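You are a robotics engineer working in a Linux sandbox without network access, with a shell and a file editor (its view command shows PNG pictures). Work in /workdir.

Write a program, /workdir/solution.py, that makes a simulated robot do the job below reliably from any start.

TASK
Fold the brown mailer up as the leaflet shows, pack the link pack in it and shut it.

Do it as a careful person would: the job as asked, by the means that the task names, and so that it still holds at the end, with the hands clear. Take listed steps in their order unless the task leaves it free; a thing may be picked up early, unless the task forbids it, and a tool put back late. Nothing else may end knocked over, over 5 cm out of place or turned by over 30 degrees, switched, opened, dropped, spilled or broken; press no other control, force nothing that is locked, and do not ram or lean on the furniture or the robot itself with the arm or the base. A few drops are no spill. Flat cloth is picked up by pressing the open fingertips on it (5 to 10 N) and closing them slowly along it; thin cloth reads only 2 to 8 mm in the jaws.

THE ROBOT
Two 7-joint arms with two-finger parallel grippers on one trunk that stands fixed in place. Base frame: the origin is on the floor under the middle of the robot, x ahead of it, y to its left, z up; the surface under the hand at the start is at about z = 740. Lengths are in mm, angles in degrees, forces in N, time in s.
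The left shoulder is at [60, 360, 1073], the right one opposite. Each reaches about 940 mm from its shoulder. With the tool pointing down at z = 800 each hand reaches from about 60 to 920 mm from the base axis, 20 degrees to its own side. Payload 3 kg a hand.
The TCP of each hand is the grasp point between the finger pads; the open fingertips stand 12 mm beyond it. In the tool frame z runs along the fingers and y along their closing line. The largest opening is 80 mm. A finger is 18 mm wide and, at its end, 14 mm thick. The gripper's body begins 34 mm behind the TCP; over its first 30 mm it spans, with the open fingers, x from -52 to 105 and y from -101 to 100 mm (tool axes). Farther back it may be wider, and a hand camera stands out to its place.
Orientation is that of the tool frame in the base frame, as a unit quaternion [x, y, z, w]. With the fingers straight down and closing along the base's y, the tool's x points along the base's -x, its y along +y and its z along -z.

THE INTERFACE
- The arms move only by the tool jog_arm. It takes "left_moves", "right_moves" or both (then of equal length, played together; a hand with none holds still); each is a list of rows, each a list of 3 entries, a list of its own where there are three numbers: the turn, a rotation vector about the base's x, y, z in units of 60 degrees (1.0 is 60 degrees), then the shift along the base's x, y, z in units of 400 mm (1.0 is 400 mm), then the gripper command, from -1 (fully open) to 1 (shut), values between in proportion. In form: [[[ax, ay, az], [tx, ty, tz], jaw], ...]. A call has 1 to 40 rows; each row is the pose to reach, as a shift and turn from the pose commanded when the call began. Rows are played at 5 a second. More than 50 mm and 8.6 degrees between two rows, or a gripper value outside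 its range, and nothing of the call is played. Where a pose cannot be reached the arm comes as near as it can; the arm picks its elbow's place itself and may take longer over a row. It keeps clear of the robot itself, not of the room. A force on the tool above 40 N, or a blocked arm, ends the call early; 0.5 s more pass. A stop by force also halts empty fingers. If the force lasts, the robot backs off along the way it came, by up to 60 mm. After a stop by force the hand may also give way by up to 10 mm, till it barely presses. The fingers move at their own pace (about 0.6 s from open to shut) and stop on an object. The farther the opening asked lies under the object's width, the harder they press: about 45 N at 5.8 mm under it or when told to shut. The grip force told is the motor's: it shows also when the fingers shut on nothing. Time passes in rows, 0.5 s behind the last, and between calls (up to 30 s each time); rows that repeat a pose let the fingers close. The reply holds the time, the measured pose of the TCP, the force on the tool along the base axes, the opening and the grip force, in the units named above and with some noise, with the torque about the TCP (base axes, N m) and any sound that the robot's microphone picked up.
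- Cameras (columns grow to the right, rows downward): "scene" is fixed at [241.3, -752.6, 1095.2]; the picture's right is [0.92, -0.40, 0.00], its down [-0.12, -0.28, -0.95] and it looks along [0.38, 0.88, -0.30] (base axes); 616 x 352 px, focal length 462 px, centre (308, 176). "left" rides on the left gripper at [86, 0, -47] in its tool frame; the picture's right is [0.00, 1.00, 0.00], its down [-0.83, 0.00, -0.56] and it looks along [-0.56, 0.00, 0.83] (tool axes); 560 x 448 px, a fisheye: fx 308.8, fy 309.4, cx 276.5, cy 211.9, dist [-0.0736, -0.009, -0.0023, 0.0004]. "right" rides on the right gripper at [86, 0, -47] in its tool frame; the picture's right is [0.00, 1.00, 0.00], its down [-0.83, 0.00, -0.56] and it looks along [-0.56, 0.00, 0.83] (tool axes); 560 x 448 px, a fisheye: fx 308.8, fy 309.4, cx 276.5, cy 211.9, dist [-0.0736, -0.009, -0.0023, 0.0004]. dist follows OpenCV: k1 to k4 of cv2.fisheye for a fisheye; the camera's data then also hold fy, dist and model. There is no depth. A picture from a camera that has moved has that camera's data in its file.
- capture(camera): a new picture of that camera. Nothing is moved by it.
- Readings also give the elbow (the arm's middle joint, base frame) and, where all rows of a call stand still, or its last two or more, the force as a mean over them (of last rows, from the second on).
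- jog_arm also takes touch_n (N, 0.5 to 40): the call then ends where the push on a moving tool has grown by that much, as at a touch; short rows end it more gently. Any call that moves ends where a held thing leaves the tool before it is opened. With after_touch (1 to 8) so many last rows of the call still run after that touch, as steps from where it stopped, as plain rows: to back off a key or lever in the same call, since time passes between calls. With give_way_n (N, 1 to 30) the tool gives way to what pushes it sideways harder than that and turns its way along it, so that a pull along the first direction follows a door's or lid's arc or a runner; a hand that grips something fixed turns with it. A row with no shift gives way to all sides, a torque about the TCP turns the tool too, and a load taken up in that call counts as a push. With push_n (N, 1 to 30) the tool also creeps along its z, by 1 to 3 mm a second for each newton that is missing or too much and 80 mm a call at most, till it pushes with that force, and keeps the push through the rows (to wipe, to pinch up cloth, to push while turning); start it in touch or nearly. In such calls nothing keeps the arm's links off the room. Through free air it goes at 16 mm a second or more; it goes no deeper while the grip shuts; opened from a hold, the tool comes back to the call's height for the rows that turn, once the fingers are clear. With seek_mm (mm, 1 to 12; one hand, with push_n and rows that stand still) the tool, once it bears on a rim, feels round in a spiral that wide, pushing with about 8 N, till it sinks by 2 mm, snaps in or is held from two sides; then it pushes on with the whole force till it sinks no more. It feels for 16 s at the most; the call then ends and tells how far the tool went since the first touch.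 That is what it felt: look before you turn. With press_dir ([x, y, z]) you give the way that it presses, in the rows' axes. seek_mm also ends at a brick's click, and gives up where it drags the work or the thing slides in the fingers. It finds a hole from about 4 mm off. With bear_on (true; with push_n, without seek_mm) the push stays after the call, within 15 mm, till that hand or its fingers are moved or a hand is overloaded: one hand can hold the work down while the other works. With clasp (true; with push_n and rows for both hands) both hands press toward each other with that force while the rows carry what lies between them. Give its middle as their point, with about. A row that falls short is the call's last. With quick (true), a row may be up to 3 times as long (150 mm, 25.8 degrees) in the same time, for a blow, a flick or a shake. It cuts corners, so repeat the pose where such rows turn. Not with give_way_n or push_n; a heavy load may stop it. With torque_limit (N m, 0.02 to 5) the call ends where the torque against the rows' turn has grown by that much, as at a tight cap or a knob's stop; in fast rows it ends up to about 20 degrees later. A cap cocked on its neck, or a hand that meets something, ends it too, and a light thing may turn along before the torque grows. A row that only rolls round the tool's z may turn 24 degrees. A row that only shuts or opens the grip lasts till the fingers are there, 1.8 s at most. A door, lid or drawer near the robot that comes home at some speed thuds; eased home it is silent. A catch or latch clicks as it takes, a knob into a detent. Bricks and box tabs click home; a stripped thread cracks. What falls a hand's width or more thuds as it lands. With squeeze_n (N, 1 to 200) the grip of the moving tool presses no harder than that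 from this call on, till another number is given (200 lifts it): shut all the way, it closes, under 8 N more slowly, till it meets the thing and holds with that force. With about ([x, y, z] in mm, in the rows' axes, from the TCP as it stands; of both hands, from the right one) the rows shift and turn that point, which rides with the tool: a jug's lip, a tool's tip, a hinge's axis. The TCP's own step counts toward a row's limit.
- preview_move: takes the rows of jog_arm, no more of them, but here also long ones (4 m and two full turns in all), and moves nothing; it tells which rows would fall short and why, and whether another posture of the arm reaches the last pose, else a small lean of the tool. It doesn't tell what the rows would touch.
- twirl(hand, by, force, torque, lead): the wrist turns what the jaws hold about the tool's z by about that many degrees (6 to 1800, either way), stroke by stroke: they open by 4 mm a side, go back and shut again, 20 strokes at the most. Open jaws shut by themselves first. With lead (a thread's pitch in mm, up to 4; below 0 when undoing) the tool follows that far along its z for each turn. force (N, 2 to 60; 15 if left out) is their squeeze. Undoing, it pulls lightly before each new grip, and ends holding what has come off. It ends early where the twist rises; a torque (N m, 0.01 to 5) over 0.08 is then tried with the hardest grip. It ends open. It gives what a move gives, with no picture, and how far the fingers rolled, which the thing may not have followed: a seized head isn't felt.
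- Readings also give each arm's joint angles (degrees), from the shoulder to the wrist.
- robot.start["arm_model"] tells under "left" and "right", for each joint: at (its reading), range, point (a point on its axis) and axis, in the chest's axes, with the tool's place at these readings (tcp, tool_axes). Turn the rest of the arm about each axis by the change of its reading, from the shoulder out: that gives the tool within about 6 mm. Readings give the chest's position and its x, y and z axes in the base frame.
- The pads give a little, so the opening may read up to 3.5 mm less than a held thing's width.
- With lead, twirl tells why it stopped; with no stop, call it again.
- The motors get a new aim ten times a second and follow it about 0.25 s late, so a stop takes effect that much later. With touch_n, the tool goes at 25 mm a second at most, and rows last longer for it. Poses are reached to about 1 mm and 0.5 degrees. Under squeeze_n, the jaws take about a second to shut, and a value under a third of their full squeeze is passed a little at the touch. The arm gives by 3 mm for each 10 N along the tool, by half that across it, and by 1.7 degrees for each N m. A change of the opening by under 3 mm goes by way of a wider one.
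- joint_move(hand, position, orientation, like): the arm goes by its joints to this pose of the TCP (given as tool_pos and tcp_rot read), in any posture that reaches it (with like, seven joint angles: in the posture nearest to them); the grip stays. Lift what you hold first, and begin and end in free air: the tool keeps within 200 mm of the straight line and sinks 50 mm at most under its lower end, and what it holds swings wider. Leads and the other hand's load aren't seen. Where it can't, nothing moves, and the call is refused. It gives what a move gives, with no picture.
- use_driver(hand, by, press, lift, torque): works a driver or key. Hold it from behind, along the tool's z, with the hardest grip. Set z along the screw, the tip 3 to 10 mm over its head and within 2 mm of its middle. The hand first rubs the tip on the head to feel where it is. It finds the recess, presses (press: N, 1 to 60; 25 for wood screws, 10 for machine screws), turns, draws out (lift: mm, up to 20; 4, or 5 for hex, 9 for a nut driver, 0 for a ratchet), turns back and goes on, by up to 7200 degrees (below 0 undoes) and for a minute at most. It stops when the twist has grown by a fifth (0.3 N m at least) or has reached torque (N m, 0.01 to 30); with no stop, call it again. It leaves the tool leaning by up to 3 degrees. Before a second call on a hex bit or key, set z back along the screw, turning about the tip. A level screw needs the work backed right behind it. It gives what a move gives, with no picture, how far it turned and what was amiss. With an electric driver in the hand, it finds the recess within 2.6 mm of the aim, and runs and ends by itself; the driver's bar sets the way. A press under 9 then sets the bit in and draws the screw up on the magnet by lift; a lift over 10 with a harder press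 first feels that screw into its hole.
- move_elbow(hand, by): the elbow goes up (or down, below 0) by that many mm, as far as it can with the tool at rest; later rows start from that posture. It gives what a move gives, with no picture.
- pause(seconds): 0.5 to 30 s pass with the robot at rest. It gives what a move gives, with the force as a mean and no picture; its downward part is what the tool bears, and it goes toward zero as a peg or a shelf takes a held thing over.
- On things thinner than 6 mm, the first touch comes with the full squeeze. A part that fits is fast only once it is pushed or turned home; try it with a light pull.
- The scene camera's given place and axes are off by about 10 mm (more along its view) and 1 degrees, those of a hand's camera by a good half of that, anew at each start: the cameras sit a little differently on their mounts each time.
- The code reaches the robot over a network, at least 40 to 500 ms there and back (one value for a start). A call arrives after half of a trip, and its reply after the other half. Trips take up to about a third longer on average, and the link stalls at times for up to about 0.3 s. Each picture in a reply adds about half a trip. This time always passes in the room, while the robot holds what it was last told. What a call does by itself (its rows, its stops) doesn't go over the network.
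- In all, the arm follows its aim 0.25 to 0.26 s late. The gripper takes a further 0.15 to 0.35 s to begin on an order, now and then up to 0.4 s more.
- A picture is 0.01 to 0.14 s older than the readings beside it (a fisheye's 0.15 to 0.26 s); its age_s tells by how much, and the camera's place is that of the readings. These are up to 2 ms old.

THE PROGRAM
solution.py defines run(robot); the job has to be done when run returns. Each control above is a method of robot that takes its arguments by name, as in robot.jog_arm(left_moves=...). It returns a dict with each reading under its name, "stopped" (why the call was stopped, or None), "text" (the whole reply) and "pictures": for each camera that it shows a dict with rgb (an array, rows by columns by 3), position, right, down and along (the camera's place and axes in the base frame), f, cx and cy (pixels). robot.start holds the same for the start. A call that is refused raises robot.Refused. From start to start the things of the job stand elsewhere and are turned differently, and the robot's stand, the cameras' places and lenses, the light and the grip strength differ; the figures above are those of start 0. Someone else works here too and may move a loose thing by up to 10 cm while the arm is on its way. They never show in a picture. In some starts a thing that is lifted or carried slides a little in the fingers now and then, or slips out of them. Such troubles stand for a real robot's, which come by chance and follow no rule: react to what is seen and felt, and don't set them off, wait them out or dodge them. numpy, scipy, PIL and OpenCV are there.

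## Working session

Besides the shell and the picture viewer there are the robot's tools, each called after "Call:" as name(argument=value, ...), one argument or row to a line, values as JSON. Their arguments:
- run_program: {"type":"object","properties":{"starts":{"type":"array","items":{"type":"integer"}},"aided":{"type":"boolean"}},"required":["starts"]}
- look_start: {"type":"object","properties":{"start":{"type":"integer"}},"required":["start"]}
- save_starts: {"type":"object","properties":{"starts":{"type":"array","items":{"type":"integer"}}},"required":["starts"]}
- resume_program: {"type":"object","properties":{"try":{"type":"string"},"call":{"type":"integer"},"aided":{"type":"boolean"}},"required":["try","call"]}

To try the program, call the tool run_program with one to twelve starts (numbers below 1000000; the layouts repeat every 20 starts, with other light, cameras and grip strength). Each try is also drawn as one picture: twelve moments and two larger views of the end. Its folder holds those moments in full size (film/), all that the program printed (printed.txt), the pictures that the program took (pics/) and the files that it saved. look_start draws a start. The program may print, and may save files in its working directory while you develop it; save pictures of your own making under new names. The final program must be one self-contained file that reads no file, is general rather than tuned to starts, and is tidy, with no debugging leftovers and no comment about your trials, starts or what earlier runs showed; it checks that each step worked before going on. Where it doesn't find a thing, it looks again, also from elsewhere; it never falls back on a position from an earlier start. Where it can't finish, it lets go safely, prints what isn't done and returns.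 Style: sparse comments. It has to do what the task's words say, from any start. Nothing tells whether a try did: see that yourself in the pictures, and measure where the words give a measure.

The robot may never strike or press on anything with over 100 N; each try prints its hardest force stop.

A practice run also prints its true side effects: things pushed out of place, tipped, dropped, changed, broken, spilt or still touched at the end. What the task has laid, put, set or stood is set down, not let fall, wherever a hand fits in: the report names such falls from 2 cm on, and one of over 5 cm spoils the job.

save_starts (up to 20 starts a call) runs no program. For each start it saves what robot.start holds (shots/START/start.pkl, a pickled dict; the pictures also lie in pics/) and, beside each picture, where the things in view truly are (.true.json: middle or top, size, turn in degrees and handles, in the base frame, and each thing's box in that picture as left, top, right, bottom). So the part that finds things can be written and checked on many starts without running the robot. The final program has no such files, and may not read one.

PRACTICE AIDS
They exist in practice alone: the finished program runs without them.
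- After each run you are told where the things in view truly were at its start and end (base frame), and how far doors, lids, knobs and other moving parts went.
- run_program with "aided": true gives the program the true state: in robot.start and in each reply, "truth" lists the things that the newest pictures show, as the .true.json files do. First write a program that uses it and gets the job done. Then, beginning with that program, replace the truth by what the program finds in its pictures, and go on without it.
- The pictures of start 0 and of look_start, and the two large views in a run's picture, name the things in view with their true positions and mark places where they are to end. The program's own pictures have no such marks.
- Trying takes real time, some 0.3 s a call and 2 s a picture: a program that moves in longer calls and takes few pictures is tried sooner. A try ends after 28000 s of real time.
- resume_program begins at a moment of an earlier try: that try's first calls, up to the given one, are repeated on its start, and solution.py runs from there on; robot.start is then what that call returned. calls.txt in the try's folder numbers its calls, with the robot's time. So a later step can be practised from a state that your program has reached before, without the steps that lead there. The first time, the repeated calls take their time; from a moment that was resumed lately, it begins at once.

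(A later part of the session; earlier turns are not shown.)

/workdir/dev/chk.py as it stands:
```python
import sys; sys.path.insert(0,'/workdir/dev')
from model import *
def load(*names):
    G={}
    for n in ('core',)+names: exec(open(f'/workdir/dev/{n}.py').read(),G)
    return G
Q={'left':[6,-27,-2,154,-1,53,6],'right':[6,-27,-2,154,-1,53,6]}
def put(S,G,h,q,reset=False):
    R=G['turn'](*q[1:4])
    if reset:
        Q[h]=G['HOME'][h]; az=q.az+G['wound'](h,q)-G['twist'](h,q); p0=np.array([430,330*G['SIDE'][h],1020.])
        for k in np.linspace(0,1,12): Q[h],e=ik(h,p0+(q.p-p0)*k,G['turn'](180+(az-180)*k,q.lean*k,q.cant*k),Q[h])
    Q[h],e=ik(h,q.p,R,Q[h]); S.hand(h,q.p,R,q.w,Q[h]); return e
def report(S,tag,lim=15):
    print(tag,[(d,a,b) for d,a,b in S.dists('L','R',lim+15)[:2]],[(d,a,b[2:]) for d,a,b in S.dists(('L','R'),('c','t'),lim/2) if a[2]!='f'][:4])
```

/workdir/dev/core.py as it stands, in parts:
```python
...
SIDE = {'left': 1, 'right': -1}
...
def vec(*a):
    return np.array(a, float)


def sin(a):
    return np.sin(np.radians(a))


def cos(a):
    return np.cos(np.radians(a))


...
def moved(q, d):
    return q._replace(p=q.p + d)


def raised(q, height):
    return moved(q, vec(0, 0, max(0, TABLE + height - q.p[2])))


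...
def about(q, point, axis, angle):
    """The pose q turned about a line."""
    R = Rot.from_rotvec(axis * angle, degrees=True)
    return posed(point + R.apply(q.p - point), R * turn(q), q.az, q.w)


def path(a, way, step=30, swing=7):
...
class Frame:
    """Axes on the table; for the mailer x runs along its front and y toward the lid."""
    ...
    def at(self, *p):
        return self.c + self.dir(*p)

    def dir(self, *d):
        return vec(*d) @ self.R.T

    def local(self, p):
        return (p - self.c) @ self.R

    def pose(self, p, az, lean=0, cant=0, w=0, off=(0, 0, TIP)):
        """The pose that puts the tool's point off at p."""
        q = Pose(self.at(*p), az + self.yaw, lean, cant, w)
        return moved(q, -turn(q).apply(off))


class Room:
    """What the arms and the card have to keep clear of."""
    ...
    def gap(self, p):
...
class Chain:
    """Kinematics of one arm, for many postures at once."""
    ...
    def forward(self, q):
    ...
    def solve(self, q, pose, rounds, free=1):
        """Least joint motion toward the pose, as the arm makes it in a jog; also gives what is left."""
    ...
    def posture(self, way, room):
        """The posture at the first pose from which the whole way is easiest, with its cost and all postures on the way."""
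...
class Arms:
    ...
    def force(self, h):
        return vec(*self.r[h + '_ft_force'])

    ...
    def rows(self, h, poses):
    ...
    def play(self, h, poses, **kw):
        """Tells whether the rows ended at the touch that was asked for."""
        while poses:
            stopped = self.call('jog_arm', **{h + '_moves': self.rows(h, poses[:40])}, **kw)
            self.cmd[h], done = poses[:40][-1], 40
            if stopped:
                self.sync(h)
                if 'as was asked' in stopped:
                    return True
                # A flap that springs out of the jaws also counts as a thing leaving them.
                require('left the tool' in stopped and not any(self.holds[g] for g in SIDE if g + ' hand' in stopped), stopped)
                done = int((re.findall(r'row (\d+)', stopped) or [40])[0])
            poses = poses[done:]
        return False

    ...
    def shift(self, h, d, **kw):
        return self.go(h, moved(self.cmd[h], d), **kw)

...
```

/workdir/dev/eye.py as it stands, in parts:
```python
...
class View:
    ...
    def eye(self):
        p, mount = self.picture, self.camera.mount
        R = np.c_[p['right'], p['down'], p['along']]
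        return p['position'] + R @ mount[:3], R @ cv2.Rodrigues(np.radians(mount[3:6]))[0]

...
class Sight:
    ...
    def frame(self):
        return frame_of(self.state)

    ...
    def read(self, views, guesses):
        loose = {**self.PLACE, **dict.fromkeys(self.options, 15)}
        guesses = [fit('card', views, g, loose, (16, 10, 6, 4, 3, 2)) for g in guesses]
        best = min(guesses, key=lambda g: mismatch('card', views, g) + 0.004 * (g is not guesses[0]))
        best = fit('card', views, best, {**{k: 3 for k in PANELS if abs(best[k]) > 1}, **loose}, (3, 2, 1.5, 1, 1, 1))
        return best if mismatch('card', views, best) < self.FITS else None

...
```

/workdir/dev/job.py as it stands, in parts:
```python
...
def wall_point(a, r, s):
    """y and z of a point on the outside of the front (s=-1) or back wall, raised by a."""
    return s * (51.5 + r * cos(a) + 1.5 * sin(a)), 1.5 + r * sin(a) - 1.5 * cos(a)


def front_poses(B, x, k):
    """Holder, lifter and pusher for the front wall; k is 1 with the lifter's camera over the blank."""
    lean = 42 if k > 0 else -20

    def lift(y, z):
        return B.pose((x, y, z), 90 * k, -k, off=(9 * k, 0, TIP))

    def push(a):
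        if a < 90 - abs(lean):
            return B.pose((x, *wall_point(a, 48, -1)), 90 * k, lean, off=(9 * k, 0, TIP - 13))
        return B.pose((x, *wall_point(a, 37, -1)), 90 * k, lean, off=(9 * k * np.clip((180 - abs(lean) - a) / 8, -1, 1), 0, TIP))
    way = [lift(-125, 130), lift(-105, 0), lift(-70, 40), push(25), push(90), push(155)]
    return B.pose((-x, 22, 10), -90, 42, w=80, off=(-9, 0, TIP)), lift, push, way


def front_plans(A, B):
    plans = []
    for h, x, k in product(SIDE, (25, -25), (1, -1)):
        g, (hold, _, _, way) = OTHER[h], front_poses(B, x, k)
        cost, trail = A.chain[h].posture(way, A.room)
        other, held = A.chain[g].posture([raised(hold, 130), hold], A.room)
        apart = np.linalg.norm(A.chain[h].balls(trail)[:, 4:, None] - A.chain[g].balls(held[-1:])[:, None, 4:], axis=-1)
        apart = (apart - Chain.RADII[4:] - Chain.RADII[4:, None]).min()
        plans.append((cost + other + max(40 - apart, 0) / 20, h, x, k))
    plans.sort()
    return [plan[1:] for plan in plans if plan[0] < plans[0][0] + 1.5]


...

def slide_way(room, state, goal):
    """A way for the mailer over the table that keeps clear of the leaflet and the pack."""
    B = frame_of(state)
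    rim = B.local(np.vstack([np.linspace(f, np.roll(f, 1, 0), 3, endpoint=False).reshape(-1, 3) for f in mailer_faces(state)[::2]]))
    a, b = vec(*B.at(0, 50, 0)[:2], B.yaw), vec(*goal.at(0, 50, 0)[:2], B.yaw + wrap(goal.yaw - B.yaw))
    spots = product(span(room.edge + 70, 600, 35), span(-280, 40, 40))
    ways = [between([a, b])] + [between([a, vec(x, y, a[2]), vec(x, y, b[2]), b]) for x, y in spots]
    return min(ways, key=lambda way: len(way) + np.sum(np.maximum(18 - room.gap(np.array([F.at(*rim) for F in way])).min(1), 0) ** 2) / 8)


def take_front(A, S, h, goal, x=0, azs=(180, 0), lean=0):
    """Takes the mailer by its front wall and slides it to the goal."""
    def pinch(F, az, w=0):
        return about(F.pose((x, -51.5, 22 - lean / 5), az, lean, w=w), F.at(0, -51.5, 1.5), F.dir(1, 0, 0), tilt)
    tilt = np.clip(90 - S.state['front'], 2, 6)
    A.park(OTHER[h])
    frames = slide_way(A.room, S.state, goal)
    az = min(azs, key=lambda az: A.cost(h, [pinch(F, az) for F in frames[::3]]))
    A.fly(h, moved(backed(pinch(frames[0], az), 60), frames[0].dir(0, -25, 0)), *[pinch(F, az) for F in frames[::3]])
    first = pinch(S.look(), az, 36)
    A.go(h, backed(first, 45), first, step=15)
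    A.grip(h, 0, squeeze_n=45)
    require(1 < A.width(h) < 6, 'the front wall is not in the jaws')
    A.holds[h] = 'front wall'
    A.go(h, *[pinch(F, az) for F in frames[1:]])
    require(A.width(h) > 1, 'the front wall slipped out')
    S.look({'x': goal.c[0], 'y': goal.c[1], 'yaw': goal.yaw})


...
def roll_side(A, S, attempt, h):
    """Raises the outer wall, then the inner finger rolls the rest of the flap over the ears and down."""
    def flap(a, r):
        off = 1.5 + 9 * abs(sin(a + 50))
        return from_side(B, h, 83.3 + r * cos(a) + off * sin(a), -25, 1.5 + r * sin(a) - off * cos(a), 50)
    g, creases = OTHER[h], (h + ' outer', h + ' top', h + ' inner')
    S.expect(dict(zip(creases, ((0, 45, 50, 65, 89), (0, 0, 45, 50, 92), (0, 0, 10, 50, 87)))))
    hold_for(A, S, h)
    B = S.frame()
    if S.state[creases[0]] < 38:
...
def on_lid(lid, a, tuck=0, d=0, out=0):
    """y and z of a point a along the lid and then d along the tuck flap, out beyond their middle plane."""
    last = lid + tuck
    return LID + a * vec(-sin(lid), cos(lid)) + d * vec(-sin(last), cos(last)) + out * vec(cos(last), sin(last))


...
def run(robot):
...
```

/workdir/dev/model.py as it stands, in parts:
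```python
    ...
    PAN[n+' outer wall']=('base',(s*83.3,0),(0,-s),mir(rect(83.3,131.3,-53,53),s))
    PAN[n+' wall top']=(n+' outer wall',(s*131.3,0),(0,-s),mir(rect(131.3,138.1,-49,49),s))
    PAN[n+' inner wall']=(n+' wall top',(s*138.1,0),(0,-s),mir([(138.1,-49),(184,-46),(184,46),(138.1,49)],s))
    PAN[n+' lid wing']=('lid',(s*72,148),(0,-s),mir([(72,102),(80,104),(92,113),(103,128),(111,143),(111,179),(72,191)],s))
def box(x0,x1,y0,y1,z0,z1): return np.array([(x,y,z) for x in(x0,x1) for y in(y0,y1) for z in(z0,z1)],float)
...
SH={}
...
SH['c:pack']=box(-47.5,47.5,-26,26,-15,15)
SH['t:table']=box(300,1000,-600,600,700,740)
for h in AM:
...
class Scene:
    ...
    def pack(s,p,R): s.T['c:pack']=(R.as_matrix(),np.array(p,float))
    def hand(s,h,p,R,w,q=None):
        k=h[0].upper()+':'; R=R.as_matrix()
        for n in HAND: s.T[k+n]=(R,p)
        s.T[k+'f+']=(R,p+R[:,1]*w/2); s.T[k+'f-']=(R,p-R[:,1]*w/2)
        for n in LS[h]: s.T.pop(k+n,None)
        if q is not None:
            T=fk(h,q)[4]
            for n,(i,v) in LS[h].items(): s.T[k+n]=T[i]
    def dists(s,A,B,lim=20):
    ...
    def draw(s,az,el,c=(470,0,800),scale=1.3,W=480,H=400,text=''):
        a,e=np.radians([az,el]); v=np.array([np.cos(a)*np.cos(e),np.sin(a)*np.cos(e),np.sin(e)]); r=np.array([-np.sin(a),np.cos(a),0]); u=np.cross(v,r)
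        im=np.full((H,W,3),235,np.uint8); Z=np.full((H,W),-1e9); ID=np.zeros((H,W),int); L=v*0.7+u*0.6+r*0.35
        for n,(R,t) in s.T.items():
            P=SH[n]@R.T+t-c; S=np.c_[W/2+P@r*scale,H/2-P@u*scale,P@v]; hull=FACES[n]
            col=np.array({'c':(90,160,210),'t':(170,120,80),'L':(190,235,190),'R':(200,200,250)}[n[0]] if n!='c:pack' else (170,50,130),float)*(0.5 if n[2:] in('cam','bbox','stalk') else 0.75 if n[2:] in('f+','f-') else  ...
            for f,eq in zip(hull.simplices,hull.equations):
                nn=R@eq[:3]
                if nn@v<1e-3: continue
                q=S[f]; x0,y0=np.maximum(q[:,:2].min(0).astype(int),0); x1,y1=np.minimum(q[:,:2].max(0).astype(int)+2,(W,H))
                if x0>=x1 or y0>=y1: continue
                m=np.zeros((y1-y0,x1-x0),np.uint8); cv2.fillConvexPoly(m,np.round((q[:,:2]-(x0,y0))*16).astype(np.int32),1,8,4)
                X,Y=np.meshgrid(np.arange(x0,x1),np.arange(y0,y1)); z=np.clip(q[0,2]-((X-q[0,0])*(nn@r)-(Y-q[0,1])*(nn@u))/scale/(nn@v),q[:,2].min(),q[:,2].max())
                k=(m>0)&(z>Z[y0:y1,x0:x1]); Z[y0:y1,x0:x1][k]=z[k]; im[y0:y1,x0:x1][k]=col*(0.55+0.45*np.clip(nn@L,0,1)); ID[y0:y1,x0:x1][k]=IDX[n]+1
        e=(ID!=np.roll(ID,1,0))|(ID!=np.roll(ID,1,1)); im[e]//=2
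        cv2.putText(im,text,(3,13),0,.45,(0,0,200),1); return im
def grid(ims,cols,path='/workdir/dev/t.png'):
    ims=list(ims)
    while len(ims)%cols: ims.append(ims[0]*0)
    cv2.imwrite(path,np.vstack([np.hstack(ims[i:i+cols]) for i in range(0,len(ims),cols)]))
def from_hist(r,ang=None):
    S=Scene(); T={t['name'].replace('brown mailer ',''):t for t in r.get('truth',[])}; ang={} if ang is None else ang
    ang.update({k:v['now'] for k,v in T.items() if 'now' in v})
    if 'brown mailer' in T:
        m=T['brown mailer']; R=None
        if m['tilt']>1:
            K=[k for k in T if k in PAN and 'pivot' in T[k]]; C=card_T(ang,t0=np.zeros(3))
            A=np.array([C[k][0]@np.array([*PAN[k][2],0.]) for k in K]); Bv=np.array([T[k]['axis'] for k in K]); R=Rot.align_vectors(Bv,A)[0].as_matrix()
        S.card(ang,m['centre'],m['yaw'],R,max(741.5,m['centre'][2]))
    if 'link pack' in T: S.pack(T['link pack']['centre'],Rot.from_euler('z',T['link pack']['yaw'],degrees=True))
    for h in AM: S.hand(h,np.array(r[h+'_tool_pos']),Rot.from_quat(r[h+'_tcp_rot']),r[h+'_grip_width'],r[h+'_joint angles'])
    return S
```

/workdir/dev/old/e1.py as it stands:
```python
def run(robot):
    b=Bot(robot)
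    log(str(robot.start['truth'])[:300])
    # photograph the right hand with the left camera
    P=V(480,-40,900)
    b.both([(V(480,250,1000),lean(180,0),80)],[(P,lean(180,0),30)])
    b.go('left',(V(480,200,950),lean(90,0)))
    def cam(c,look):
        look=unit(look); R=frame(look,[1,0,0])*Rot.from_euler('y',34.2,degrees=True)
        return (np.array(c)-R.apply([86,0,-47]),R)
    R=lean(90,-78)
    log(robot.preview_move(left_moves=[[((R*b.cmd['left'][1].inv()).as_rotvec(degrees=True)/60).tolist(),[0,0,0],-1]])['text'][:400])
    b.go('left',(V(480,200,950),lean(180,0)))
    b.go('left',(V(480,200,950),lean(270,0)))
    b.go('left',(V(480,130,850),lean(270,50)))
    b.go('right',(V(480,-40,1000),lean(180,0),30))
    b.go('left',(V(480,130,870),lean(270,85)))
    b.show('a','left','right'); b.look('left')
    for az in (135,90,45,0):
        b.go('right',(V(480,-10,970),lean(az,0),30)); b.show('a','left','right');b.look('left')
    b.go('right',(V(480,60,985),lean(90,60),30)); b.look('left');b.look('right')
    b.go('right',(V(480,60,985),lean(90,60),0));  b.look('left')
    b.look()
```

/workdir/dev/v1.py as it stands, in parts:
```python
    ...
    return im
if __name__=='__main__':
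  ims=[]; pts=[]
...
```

```bash
cd /workdir
python3 - <<'E'
s=open('dev/model.py').read()
s=s.replace("SH['t:table']=","SH['o:leaflet']=np.array([(x,y,z) for x in(-210,210) for y,z in((0,0),(190,0),(190,262))],float); SH['o:pack']=box(-47.5,47.5,-26,26,0,30); SH['o:wall']=box(0,1200,0,50,0,900)\nSH['t:table']=").replace("box(300,1000,-600,600,700,740)","box(0,1000,-900,600,700,740)").replace("'t':(170,120,80),","'t':(170,120,80),'o':(230,230,230),")
open('dev/model.py','w').write(s)
E
cat > dev/dry.py <<'E'
import sys,inspect as I,time; sys.path.insert(0,'/workdir/dev')
import os; os.environ['OMP_NUM_THREADS']=os.environ['OPENBLAS_NUM_THREADS']='1'
import model as MD, pickle, numpy as np
from scipy.spatial.transform import Rotation as Rot
LAY=pickle.load(open('/workdir/dev/layouts.pkl','rb')); LEFTY=[403,402,462,463,404,500,457,501,463,408,511,405,465,404,404,412,410,407,456,457]
NM={'front':'front wall','back':'back wall','tuck':'tuck flap'}
for h in('left','right'): NM.update({h+' outer':h+' outer wall',h+' top':h+' wall top',h+' inner':h+' inner wall',h+' wing':h+' lid wing'})
def dry(i,jit=0,upto=99,pics=None):
    G={}; exec(compile(''.join(open(f'/workdir/dev/{n}.py').read() for n in('core','eye','job')),'sol','exec'),G); Frame=G['Frame']; Pose=G['Pose']; SIDE=G['SIDE']
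    L=dict(LAY[i]); start=pickle.load(open(f'/workdir/shots/{i}/start.pkl','rb')); worst={}; notes=[]; W={'step':'','calls':0}; SC=MD.Scene()
    lf=Frame(*L['leaflet']); SC.T['o:leaflet']=(lf.R,lf.c); SC.T['o:wall']=(np.eye(3),np.array([0,LEFTY[i]+112,740.]))
    if jit:
        rng=np.random.default_rng(jit*100+i)
        for _ in range(999):
            k='mailer' if jit%2 else 'pack'; a=rng.uniform(0,6.3); N=dict(L); N[k]=tuple(np.array(L[k])+(90*np.cos(a),90*np.sin(a),rng.uniform(-20,20)))
            R=G['Room'](); R.leaflet=lf; R.pack=Frame(*N['pack']); pts=np.vstack([np.linspace(f,np.roll(f,1,0),6).reshape(-1,3) for f in G['mailer_faces'](dict(zip(('x','y','yaw'),N['mailer'])))])
            if R.gap(pts).min()>12 and N[k][0]>L['edge']+70 and N['pack'][1]<LEFTY[i]-50 and lf.local(R.pack.c)[1]<-60: L=N; break
    P=Frame(*L['pack']); SC.T['o:pack']=(P.R,P.c)
    def where():
        for f in I.stack(0):
            if f.filename=='sol' and f.lineno>NJ: return f'{f.function}:{f.lineno-NJ}'
    NJ=sum(len(open(f'/workdir/dev/{n}.py').readlines()) for n in('core','eye'))
    def note(kind,v,lim,at):
        if v<lim and v<worst.get((W['step'],kind),(1e9,))[0]: worst[W['step'],kind]=(round(float(v),1),at)
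    class Fake:
        Refused=KeyError
        def __init__(s):
            s.start=start; s.q={h:np.array(start[h+'_joint angles'],float) for h in SIDE}; s.C={h:G['Chain'](h,start) for h in SIDE}; s.w=dict.fromkeys(SIDE,80.); s.cmd={}
            for h in SIDE: s.cmd[h]=s.fk(h); SC.hand(h,*s.cmd[h],80,s.q[h])
            s.start={**start,**s.reply(None)}
        def fk(s,h): p,R,_,_=s.C[h].forward(s.q[h][None]); return p[0],Rot.from_matrix(R[0])
        def reply(s,st):
            r={'stopped':st,'text':'heard: click'}
            for h in SIDE: p,R=s.fk(h); r.update({h+'_tool_pos':p,h+'_tcp_rot':R.as_quat(),h+'_ft_force':np.zeros(3),h+'_grip_width':s.w[h]})
            return r
        def check(s,h,at,card=False):
            q=s.q[h]; C=s.C[h]; SC.hand(h,*s.fk(h),s.w[h],q); k=h[0].upper()
            m=np.minimum(q-C.low,C.high-q); note(f'{k} j{m.argmin()+1}',m.min(),4,at)
            for d,a,b in SC.dists('L','R',12)[:1]: note('LR',d,12,f'{at} {a}-{b}')
            for d,a,b in SC.dists(k,('o','t','c') if card else('o','t'),20):
                if b[0]=='t' and a[2]=='f': continue
                if b=='o:pack' and W['step']=='pack_in' and a[2]=='f': continue
                note(b if b[0]!='c' else 'card',d,{'t':5,'o':10,'c':20}[b[0]],f'{at} {a}')
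        def ik(s,h,p,R,n):
            q,e=s.C[h].solve(s.q[h][None],G['posed'](p,R,0,0),n); s.q[h]=q[0]; return e[0]*300
        def jog_arm(s,**kw):
            h='left' if 'left_moves' in kw else 'right'; rows=kw[h+'_moves']; p0,R0=s.cmd[h]; at=where(); W['calls']+=1; last=np.zeros((2,3)); lp=p0
            if 'touch_n' in kw: rows=rows[:max(1,len(rows)*6//10)]
            for j,(r,t,jaw) in enumerate(rows):
                assert np.linalg.norm(t-last[1])*400<=50 and np.degrees((Rot.from_rotvec(np.array(r)*60,degrees=True)*Rot.from_rotvec(last[0]*60,degrees=True).inv()).magnitude())<=8.6,at
                last=np.array([r,t]); s.cmd[h]=(p0+np.array(t)*400,Rot.from_rotvec(np.array(r)*60,degrees=True)*R0); s.w[h]=40*(1-jaw)
                if np.linalg.norm(s.cmd[h][0]-lp)>12 or j==len(rows)-1: lp=s.cmd[h][0]; note('short',-s.ik(h,*s.cmd[h],5),-1,at); s.check(h,at)
            if pics and at in pics[0]: s.card(); pics[1].append(SC.draw(*pics[2],c=(480,-30,830),scale=.62,W=620,H=420,text=f'{i} {at}'))
            return s.reply('as was asked' if 'touch_n' in kw else None)
        def card(s):
            st=S.state or dict(zip(('x','y','yaw'),L['mailer'])); SC.card({NM.get(k,k):v for k,v in st.items()},(st['x'],st['y']),st['yaw'])
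        def joint_move(s,hand,position,orientation,like):
            a=s.q[hand]; at=where(); W['calls']+=1; s.q[hand]=np.array(like); s.cmd[hand]=(np.array(position),Rot.from_quat(orientation)); s.ik(hand,*s.cmd[hand],5); b=s.q[hand]; s.card()
            for q in np.linspace(a,b,int(abs(b-a).max()/10)+3): s.q[hand]=q; s.check(hand,'fly '+at,not A.holds[hand] and not A.holds[G['OTHER'][hand]]=='x')
            return s.reply(None)
    def require(ok,why):
        if not ok and ('reach' in str(why)): notes.append(f'{why} {where()}')
    G['require']=require; SG=G['Sight']; SG.view=lambda s,h:None
    def look(s,e={}): s.state.update(e); return s.frame()
    SG.look=look
    def fp(s,v): s.A.room.pack=P if not W.get('in') else s.frame(); return s.A.room.pack
    SG.find_pack=fp
    def mr(room,v): room.edge=L['edge']-10; room.leaflet=lf; room.outboard['left']=LEFTY[i]+100
    st0={**dict.fromkeys(G['PANELS'],0),**dict(zip(('x','y','yaw'),L['mailer']))}
    G.update(measure_room=mr,search=lambda *a:st0,calibrate=lambda *a:st0,mismatch=lambda *a:0)
    def prise(A,h,inward,*a): A.shift(h,inward*6); A.shift(h,inward*17+(0,0,38))
    G['prise']=prise; old=G['take_front']
    def tf(A,S,h,goal,*a):
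        fr=G['slide_way'](A.room,S.state,goal); rim=S.frame().local(np.vstack([np.linspace(f,np.roll(f,1,0),8).reshape(-1,3) for f in G['mailer_faces'](S.state)]))
        g=[A.room.gap(F.at(*rim)).min() for F in fr]; note('sweep',min(g),min(10,g[0]-1),f'{np.argmin(g)}/{len(g)}'); W.setdefault('st',[]).append(goal.c[:2].round().astype(int).tolist()); old(A,S,h,goal,*a)
    G['take_front']=tf; fp0=G['front_plans']
    def fpl(A,B): r=fp0(A,B); W['plan']=r[0],len(r); return r
    G['front_plans']=fpl
    A=G['Arms'](Fake()); S=SG(A); g0=A.grip
    def grip(h,w,**kw):
        if W['step']=='pack_in' and w==0: SC.T.pop('o:pack',None); W['in']=1
        g0(h,w,**kw)
    A.grip=grip
    for _,step,*hand in G['STEPS'][:upto]:
        W['step']=step.__name__+''.join(' '+h[0] for h in hand)
        try: step(A,S,0,*hand)
        except G['Trouble'] as e: notes.append(f"{W['step']}: {e}")
    return f"== {i} {W.get('plan')} {W.get('st')} calls {W['calls']} {notes or ''}\n"+''.join(f'   {k[0]} | {k[1]} {v[0]} @{v[1]}\n' for k,v in worst.items())
if __name__=='__main__':
    from multiprocessing import Pool
    args=[(int(a.split('j')[0]),int((a+'j0').split('j')[1]),int(os.environ.get('UPTO',99))) for a in sys.argv[1:]]
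    with Pool(os.cpu_count()) as p: print(''.join(p.starmap(dry,args,1)))
E
nproc; time python3 dev/dry.py 16 8
```

```text
2
== 16 (('left', -25, -1), 2) [[480, -86], [480, -76], [480, -206], [480, -76]] calls 245 
   survey | LR -17.2 @fly survey:17 L:l6a-R:body
   raise_front | LR 9.3 @overbend:80 L:body-R:cam
   raise_back | t:table 4.8 @slip_under:179 R:bbox
   roll_side l | t:table 4.8 @slip_under:179 L:bbox
   roll_side l | card 4.0 @fly inspect:257 L:body
   roll_side r | t:table 4.8 @slip_under:179 R:bbox
   roll_side r | card 13.4 @fly inspect:257 R:body
   fold_wing l | card 16.4 @fly take_tuck:371 R:f-
   fold_wing r | card -1.8 @fly take_tuck:371 L:f+
== 8 (('right', -25, -1), 4) [[423, -75], [398, -75], [398, -75], [398, -75]] calls 244 
   raise_front | LR 9.3 @overbend:80 L:cam-R:body
   raise_back | t:table 4.8 @slip_under:179 R:bbox
   raise_back | card 1.7 @fly raise_back:229 L:f+
   fold_ears r | o:leaflet 6.1 @fold_ears:279 R:body
   roll_side l | t:table 4.8 @slip_under:179 L:bbox
   roll_side l | R j7 1.9 @slip_under:180
   roll_side l | card -17.4 @fly roll_side:334 R:f+
   roll_side l | short -3.6 @roll_side:335
   roll_side r | t:table 4.8 @slip_under:179 R:bbox
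   roll_side r | card 11.8 @fly inspect:257 R:body
   fold_wing r | card 5.2 @fly take_tuck:371 L:f+
   shut_lid | card 17.7 @fly shut_lid:499 L:f-

real	0m21.538s
user	0m30.997s
sys	0m2.227s
```

```bash
cd /workdir && sed -i "s/{'t':5,'o':10,'c':20}/{'t':4,'o':10,'c':20}/" dev/dry.py && python3 dev/dry.py $(seq 0 19) > /tmp/dry.txt; grep '^==' /tmp/dry.txt; grep -v '^==' /tmp/dry.txt | awk '{v=$0; sub(/^ +/,"",v); n=split(v,a," @"); k=a[1]; m=split(k,b," "); val=b[m]; sub(/ [-0-9.]+$/,"",k); c[k]++; if(!(k in w)||val+0<w[k]){w[k]=val+0; at[k]=a[2]}} END{for(k in c) print k, "x" c[k], w[k], at[k]}' | sort
```

```text
== 0 (('left', -25, -1), 5) [[554, -112], [480, -102], [480, -232], [480, -102]] calls 243 
== 1 (('left', 25, -1), 2) [[559, -75], [480, -75], [480, -162], [480, -75]] calls 245 ['the left arm cannot reach survey:17']
== 2 (('right', 25, 1), 3) [[480, -75], [476, -75], [480, -134], [476, -75]] calls 245 ['the left arm cannot reach shut_lid:499']
== 3 (('left', 25, -1), 2) [[480, -75], [480, -75], [480, -136], [480, -75]] calls 245 ['the left arm cannot reach shut_lid:499']
== 4 (('right', 25, 1), 2) [[456, -75], [400, -75], [412, -130], [400, -75]] calls 244 ['the left arm cannot reach shut_lid:499']
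== 5 (('left', -25, -1), 2) [[490, -75], [480, -75], [480, -110], [480, -75]] calls 244 
== 6 (('left', -25, -1), 2) [[488, -75], [460, -75], [460, -190], [460, -75]] calls 244 ['the left arm cannot reach shut_lid:499']
== 7 (('left', 25, -1), 1) [[498, -75], [480, -75], [480, -121], [480, -75]] calls 243 
== 8 (('right', -25, -1), 4) [[423, -75], [398, -75], [398, -75], [398, -75]] calls 244 
== 9 (('left', -25, -1), 2) [[480, -75], [472, -75], [457, -184], [472, -75]] calls 244 
== 10 (('left', -25, 1), 4) [[441, -75], [417, -75], [417, -75], [417, -75]] calls 245 
== 11 (('left', 25, 1), 3) [[480, -99], [452, -89], [460, -219], [452, -89]] calls 244 ['the left arm cannot reach shut_lid:499']
== 12 (('right', 25, -1), 4) [[557, -94], [480, -84], [480, -214], [480, -84]] calls 243 
== 13 (('left', -25, 1), 2) [[489, -75], [480, -75], [480, -128], [480, -75]] calls 244 
== 14 (('right', 25, -1), 4) [[476, -75], [420, -75], [428, -125], [420, -75]] calls 245 ['the left arm cannot reach shut_lid:499']
== 15 (('left', 25, -1), 4) [[555, -75], [480, -75], [480, -75], [480, -75]] calls 244 
== 16 (('left', -25, -1), 2) [[480, -86], [480, -76], [480, -206], [480, -76]] calls 245 
== 17 (('left', -25, -1), 2) [[552, -75], [480, -75], [480, -75], [480, -75]] calls 243 ['the left arm cannot reach survey:17']
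== 18 (('left', -25, -1), 4) [[503, -75], [480, -75], [480, -75], [480, -75]] calls 244 
== 19 (('right', -25, -1), 7) [[480, -75], [480, -75], [480, -96], [480, -75]] calls 245 
 x1 0 
fold_ears l | o:leaflet x6 5.5 fold_ears:279 L:body
fold_ears r | o:leaflet x5 -14 fold_ears:279 R:body
fold_wing l | card x15 16.3 fly take_tuck:371 R:f-
fold_wing r | card x20 -3.1 fly take_tuck:371 L:f+
pack_in | L j4 x1 2.6 pack_in:466
raise_back | card x4 1.7 fly raise_back:229 L:f+
raise_back | o:wall x6 -26.5 slip_under:180 L:up
raise_front | LR x19 -70 fly raise_front:99 L:l7-R:body
raise_front | o:pack x1 9.8 raise_front:116 L:body
roll_side l | R j6 x1 1.9 fly roll_side:334
roll_side l | R j7 x4 0 slip_under:180
roll_side l | card x20 -17.4 fly roll_side:334 R:f+
roll_side l | short x3 -4.4 roll_side:335
roll_side r | L j6 x2 0 roll_side:334
roll_side r | card x20 8.3 fly roll_side:334 L:f-
roll_side r | short x2 -9.4 roll_side:334
shut_lid | card x2 16.6 fly shut_lid:499 L:f-
shut_lid | o:leaflet x8 -15.7 shut_lid:501 L:body
survey | LR x4 -17.2 fly survey:17 L:l6a-R:body
```

```bash
cd /workdir && for n in 17 99 180 229 257 334 335 371 466 499 501; do echo "$n: $(sed -n ${n}p dev/job.py | cut -c1-140)"; done; grep -E 'short|j[0-9]|wall|^==' /tmp/dry.txt | grep -B1 -E '^  ' | grep -v '^--' | cut -c1-80
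```

```text
17:             A.fly(h, view_pose(frame_of(state).at(0, 50, 0), 180 - swing * SIDE[h], 22, 300))
99:     A.fly(h, *way)
180:     A.go(g, moved(about(low, B.at(0, -51.5, 0), B.dir(1, 0, 0), tilt), vec(0, 0, height)), step=5, swing=3)
229:     A.fly('left', flap, height=90)
257:     A.fly(h, view_pose(S.frame().at(-100 * SIDE[h], 0, 0), -90 * SIDE[h], 50, 290))
334:     A.park(g)
335:     A.go(h, *[moved(q, d) for q in down], step=3, swing=3)
371:     A.fly(h, tuck_pose(B, h, lid, tuck, 70, 60), tuck_pose(B, h, -1, 1), *[tuck_pose(B, h, *a) for a in then], height=225)
466:     A.go('left', grasp(60, 60 if inside else 75), grasp(15 if inside else 12, 60 if inside else 75), step=15)
499:     A.fly('left', behind(first, 130), behind(first), behind(45), vee(48, 0), vee(71, 108), flat(93, 66), height=200)
501:     A.go('left', behind(first, 130), behind(first), step=20)
== 0 (('left', -25, -1), 5) [[554, -112], [480, -102], [480, -232], [480, -102]]
   roll_side r | L j6 0.0 @roll_side:334
   roll_side r | short -9.4 @roll_side:334
== 1 (('left', 25, -1), 2) [[559, -75], [480, -75], [480, -162], [480, -75]] cal
   raise_back | o:wall -26.5 @slip_under:180 L:up
== 4 (('right', 25, 1), 2) [[456, -75], [400, -75], [412, -130], [400, -75]] cal
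   raise_back | o:wall 3.0 @slip_under:180 L:el
   roll_side l | short -1.7 @slip_under:180
   roll_side l | R j7 0.0 @slip_under:180
== 8 (('right', -25, -1), 4) [[423, -75], [398, -75], [398, -75], [398, -75]] ca
   roll_side l | R j7 1.9 @slip_under:180
   roll_side l | short -3.6 @roll_side:335
== 10 (('left', -25, 1), 4) [[441, -75], [417, -75], [417, -75], [417, -75]] cal
   roll_side l | R j7 3.5 @slip_under:180
   roll_side l | R j6 1.9 @fly roll_side:334
   roll_side l | short -4.4 @roll_side:335
   pack_in | L j4 2.6 @pack_in:466
== 11 (('left', 25, 1), 3) [[480, -99], [452, -89], [460, -219], [452, -89]] cal
   raise_back | o:wall 7.9 @slip_under:180 L:up
   roll_side r | L j6 0.0 @roll_side:334
   roll_side r | short -1.3 @roll_side:334
== 13 (('left', -25, 1), 2) [[489, -75], [480, -75], [480, -128], [480, -75]] ca
   raise_back | o:wall -11.1 @slip_under:180 L:el
== 14 (('right', 25, -1), 4) [[476, -75], [420, -75], [428, -125], [420, -75]] c
   roll_side l | R j7 1.3 @slip_under:180
== 15 (('left', 25, -1), 4) [[555, -75], [480, -75], [480, -75], [480, -75]] cal
   raise_back | o:wall 6.9 @slip_under:180 L:up
== 17 (('left', -25, -1), 2) [[552, -75], [480, -75], [480, -75], [480, -75]] ca
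   raise_back | o:wall 4.5 @slip_under:180 L:up
```

```bash
cd /workdir && cat > dev/play.py <<'E'
import sys,pickle; sys.path.insert(0,'/workdir/dev')
from chk import load
G=load('eye','job'); globals().update(G); np.set_printoptions(precision=1,suppress=True,linewidth=200)
start=pickle.load(open('/workdir/shots/0/start.pkl','rb')); C={h:Chain(h,start) for h in SIDE}; room=Room()
def show(h,way,tag=''):
    c,t=C[h].posture(way,room); print(tag,h,round(c,2),t[0].round(),t[-1].round(),'elbow',C[h].forward(t)[3][:,3,1].round()[[0,-1]])
E
cat > /tmp/a.py <<'E'
import sys; sys.path.insert(0,'/workdir/dev')
from play import *
print(C['left'].low,C['left'].high,C['right'].low,C['right'].high)
for cx,cy in((400,-75),(480,-100),(460,-220)):
  B=Frame(cx,cy,-90)
  for g in SIDE:
    for az,lean in((90+90*SIDE[g],-25),(90-90*SIDE[g],25),(90-90*SIDE[g],40)):
        p=about(B.pose((-48*SIDE[g],-51.5,27),az,lean),B.at(0,-51.5,1.5),B.dir(1,0,0),3); t=moved(about(p,B.at(0,-51.5,0),B.dir(1,0,0),20),vec(0,0,33))
        show(g,[raised(p,130),p,t,p,raised(p,170)],f'{cx},{cy} {az} {lean}')
E
python3 /tmp/a.py
```

```text
[-164.  -99. -164.    6. -164.  -33. -209.] [164.  99. 164. 174. 164. 179. 119.] [-164.  -99. -164.    6. -164.  -33. -209.] [164.  99. 164. 174. 164. 179. 119.]
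400,-75 180 -25 left 1.57 [  89.   10.  -30.  145.   81.   15. -108.] [ 30.   1.  27. 150.  58.  12. -89.] elbow [236. 287.]
400,-75 0 25 left 1.47 [ 89.  10. -30. 145.  81.  15.  72.] [ 34.   1.  23. 149.  58.  12.  91.] elbow [236. 286.]
400,-75 0 40 left 1.09 [ 53.   8.   0. 145. 110.  22.  37.] [ 37.   1.  17. 147. 101.  20.  48.] elbow [260. 289.]
400,-75 0 -25 right 1.76 [  73.   -7.  -30.  163.   76.   13. -122.] [  24.  -16.   18.  166.   66.   23. -110.] elbow [-339. -341.]
400,-75 180 25 right 1.22 [ 73.  -7. -30. 163.  76.  13.  58.] [ 47. -16.  -6. 167.  58.  18.  76.] elbow [-339. -370.]
400,-75 180 40 right 0.68 [  4.  -7.  30. 163.  98.  34.  33.] [ -1. -18.  35. 166.  90.  40.  44.] elbow [-316. -313.]
480,-100 180 -25 left 1.44 [  80.   19.  -30.  133.   72.   23. -104.] [ 54.  10.  -4. 137.  52.  18. -89.] elbow [199. 252.]
480,-100 0 25 left 1.38 [ 80.  19. -30. 133.  72.  23.  76.] [ 56.  10.  -6. 137.  53.  19.  91.] elbow [199. 251.]
480,-100 0 40 left 0.76 [ 33.  17.  15. 133.  95.  21.  46.] [ 14.  12.  35. 136.  84.  18.  56.] elbow [252. 283.]
480,-100 0 -25 right 1.11 [  60.    1.  -30.  154.   67.   23. -123.] [  33.   -6.   -4.  156.   54.   25. -111.] elbow [-312. -340.]
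480,-100 180 25 right 0.67 [ 45.   1. -15. 154.  67.  22.  57.] [ 32.  -6.  -4. 156.  54.  25.  69.] elbow [-314. -340.]
480,-100 180 40 right 0.23 [-23.   3.  45. 153.  83.  34.  36.] [-36. -10.  58. 155.  81.  44.  43.] elbow [-335. -297.]
460,-220 180 -25 left 2.6 [ 87.  30. -30. 119.  68.  25. -88.] [ 78.  22. -20. 121.  52.  22. -77.] elbow [142. 179.]
460,-220 0 25 left 3.65 [ 87.  30. -30. 119.  68.  25.  92.] [ 80.  23. -23. 121.  54.  23. 102.] elbow [142. 176.]
460,-220 0 40 left 1.44 [ 72.  27. -15. 119.  98.  23.  59.] [ 57.  21.   1. 121.  86.  17.  67.] elbow [164. 200.]
460,-220 0 -25 right 1.07 [  40.   -8.  -30.  163.   53.   25. -129.] [  29.  -17.  -21.  165.   40.   30. -117.] elbow [-374. -394.]
460,-220 180 25 right 0.38 [ -4.  -7.  15. 163.  60.  30.  46.] [ -9. -16.  18. 163.  54.  37.  53.] elbow [-341. -333.]
460,-220 180 40 right 0.3 [-13.  -4.  15. 160.  69.  44.  30.] [-15. -12.  16. 161.  64.  50.  37.] elbow [-353. -341.]
```

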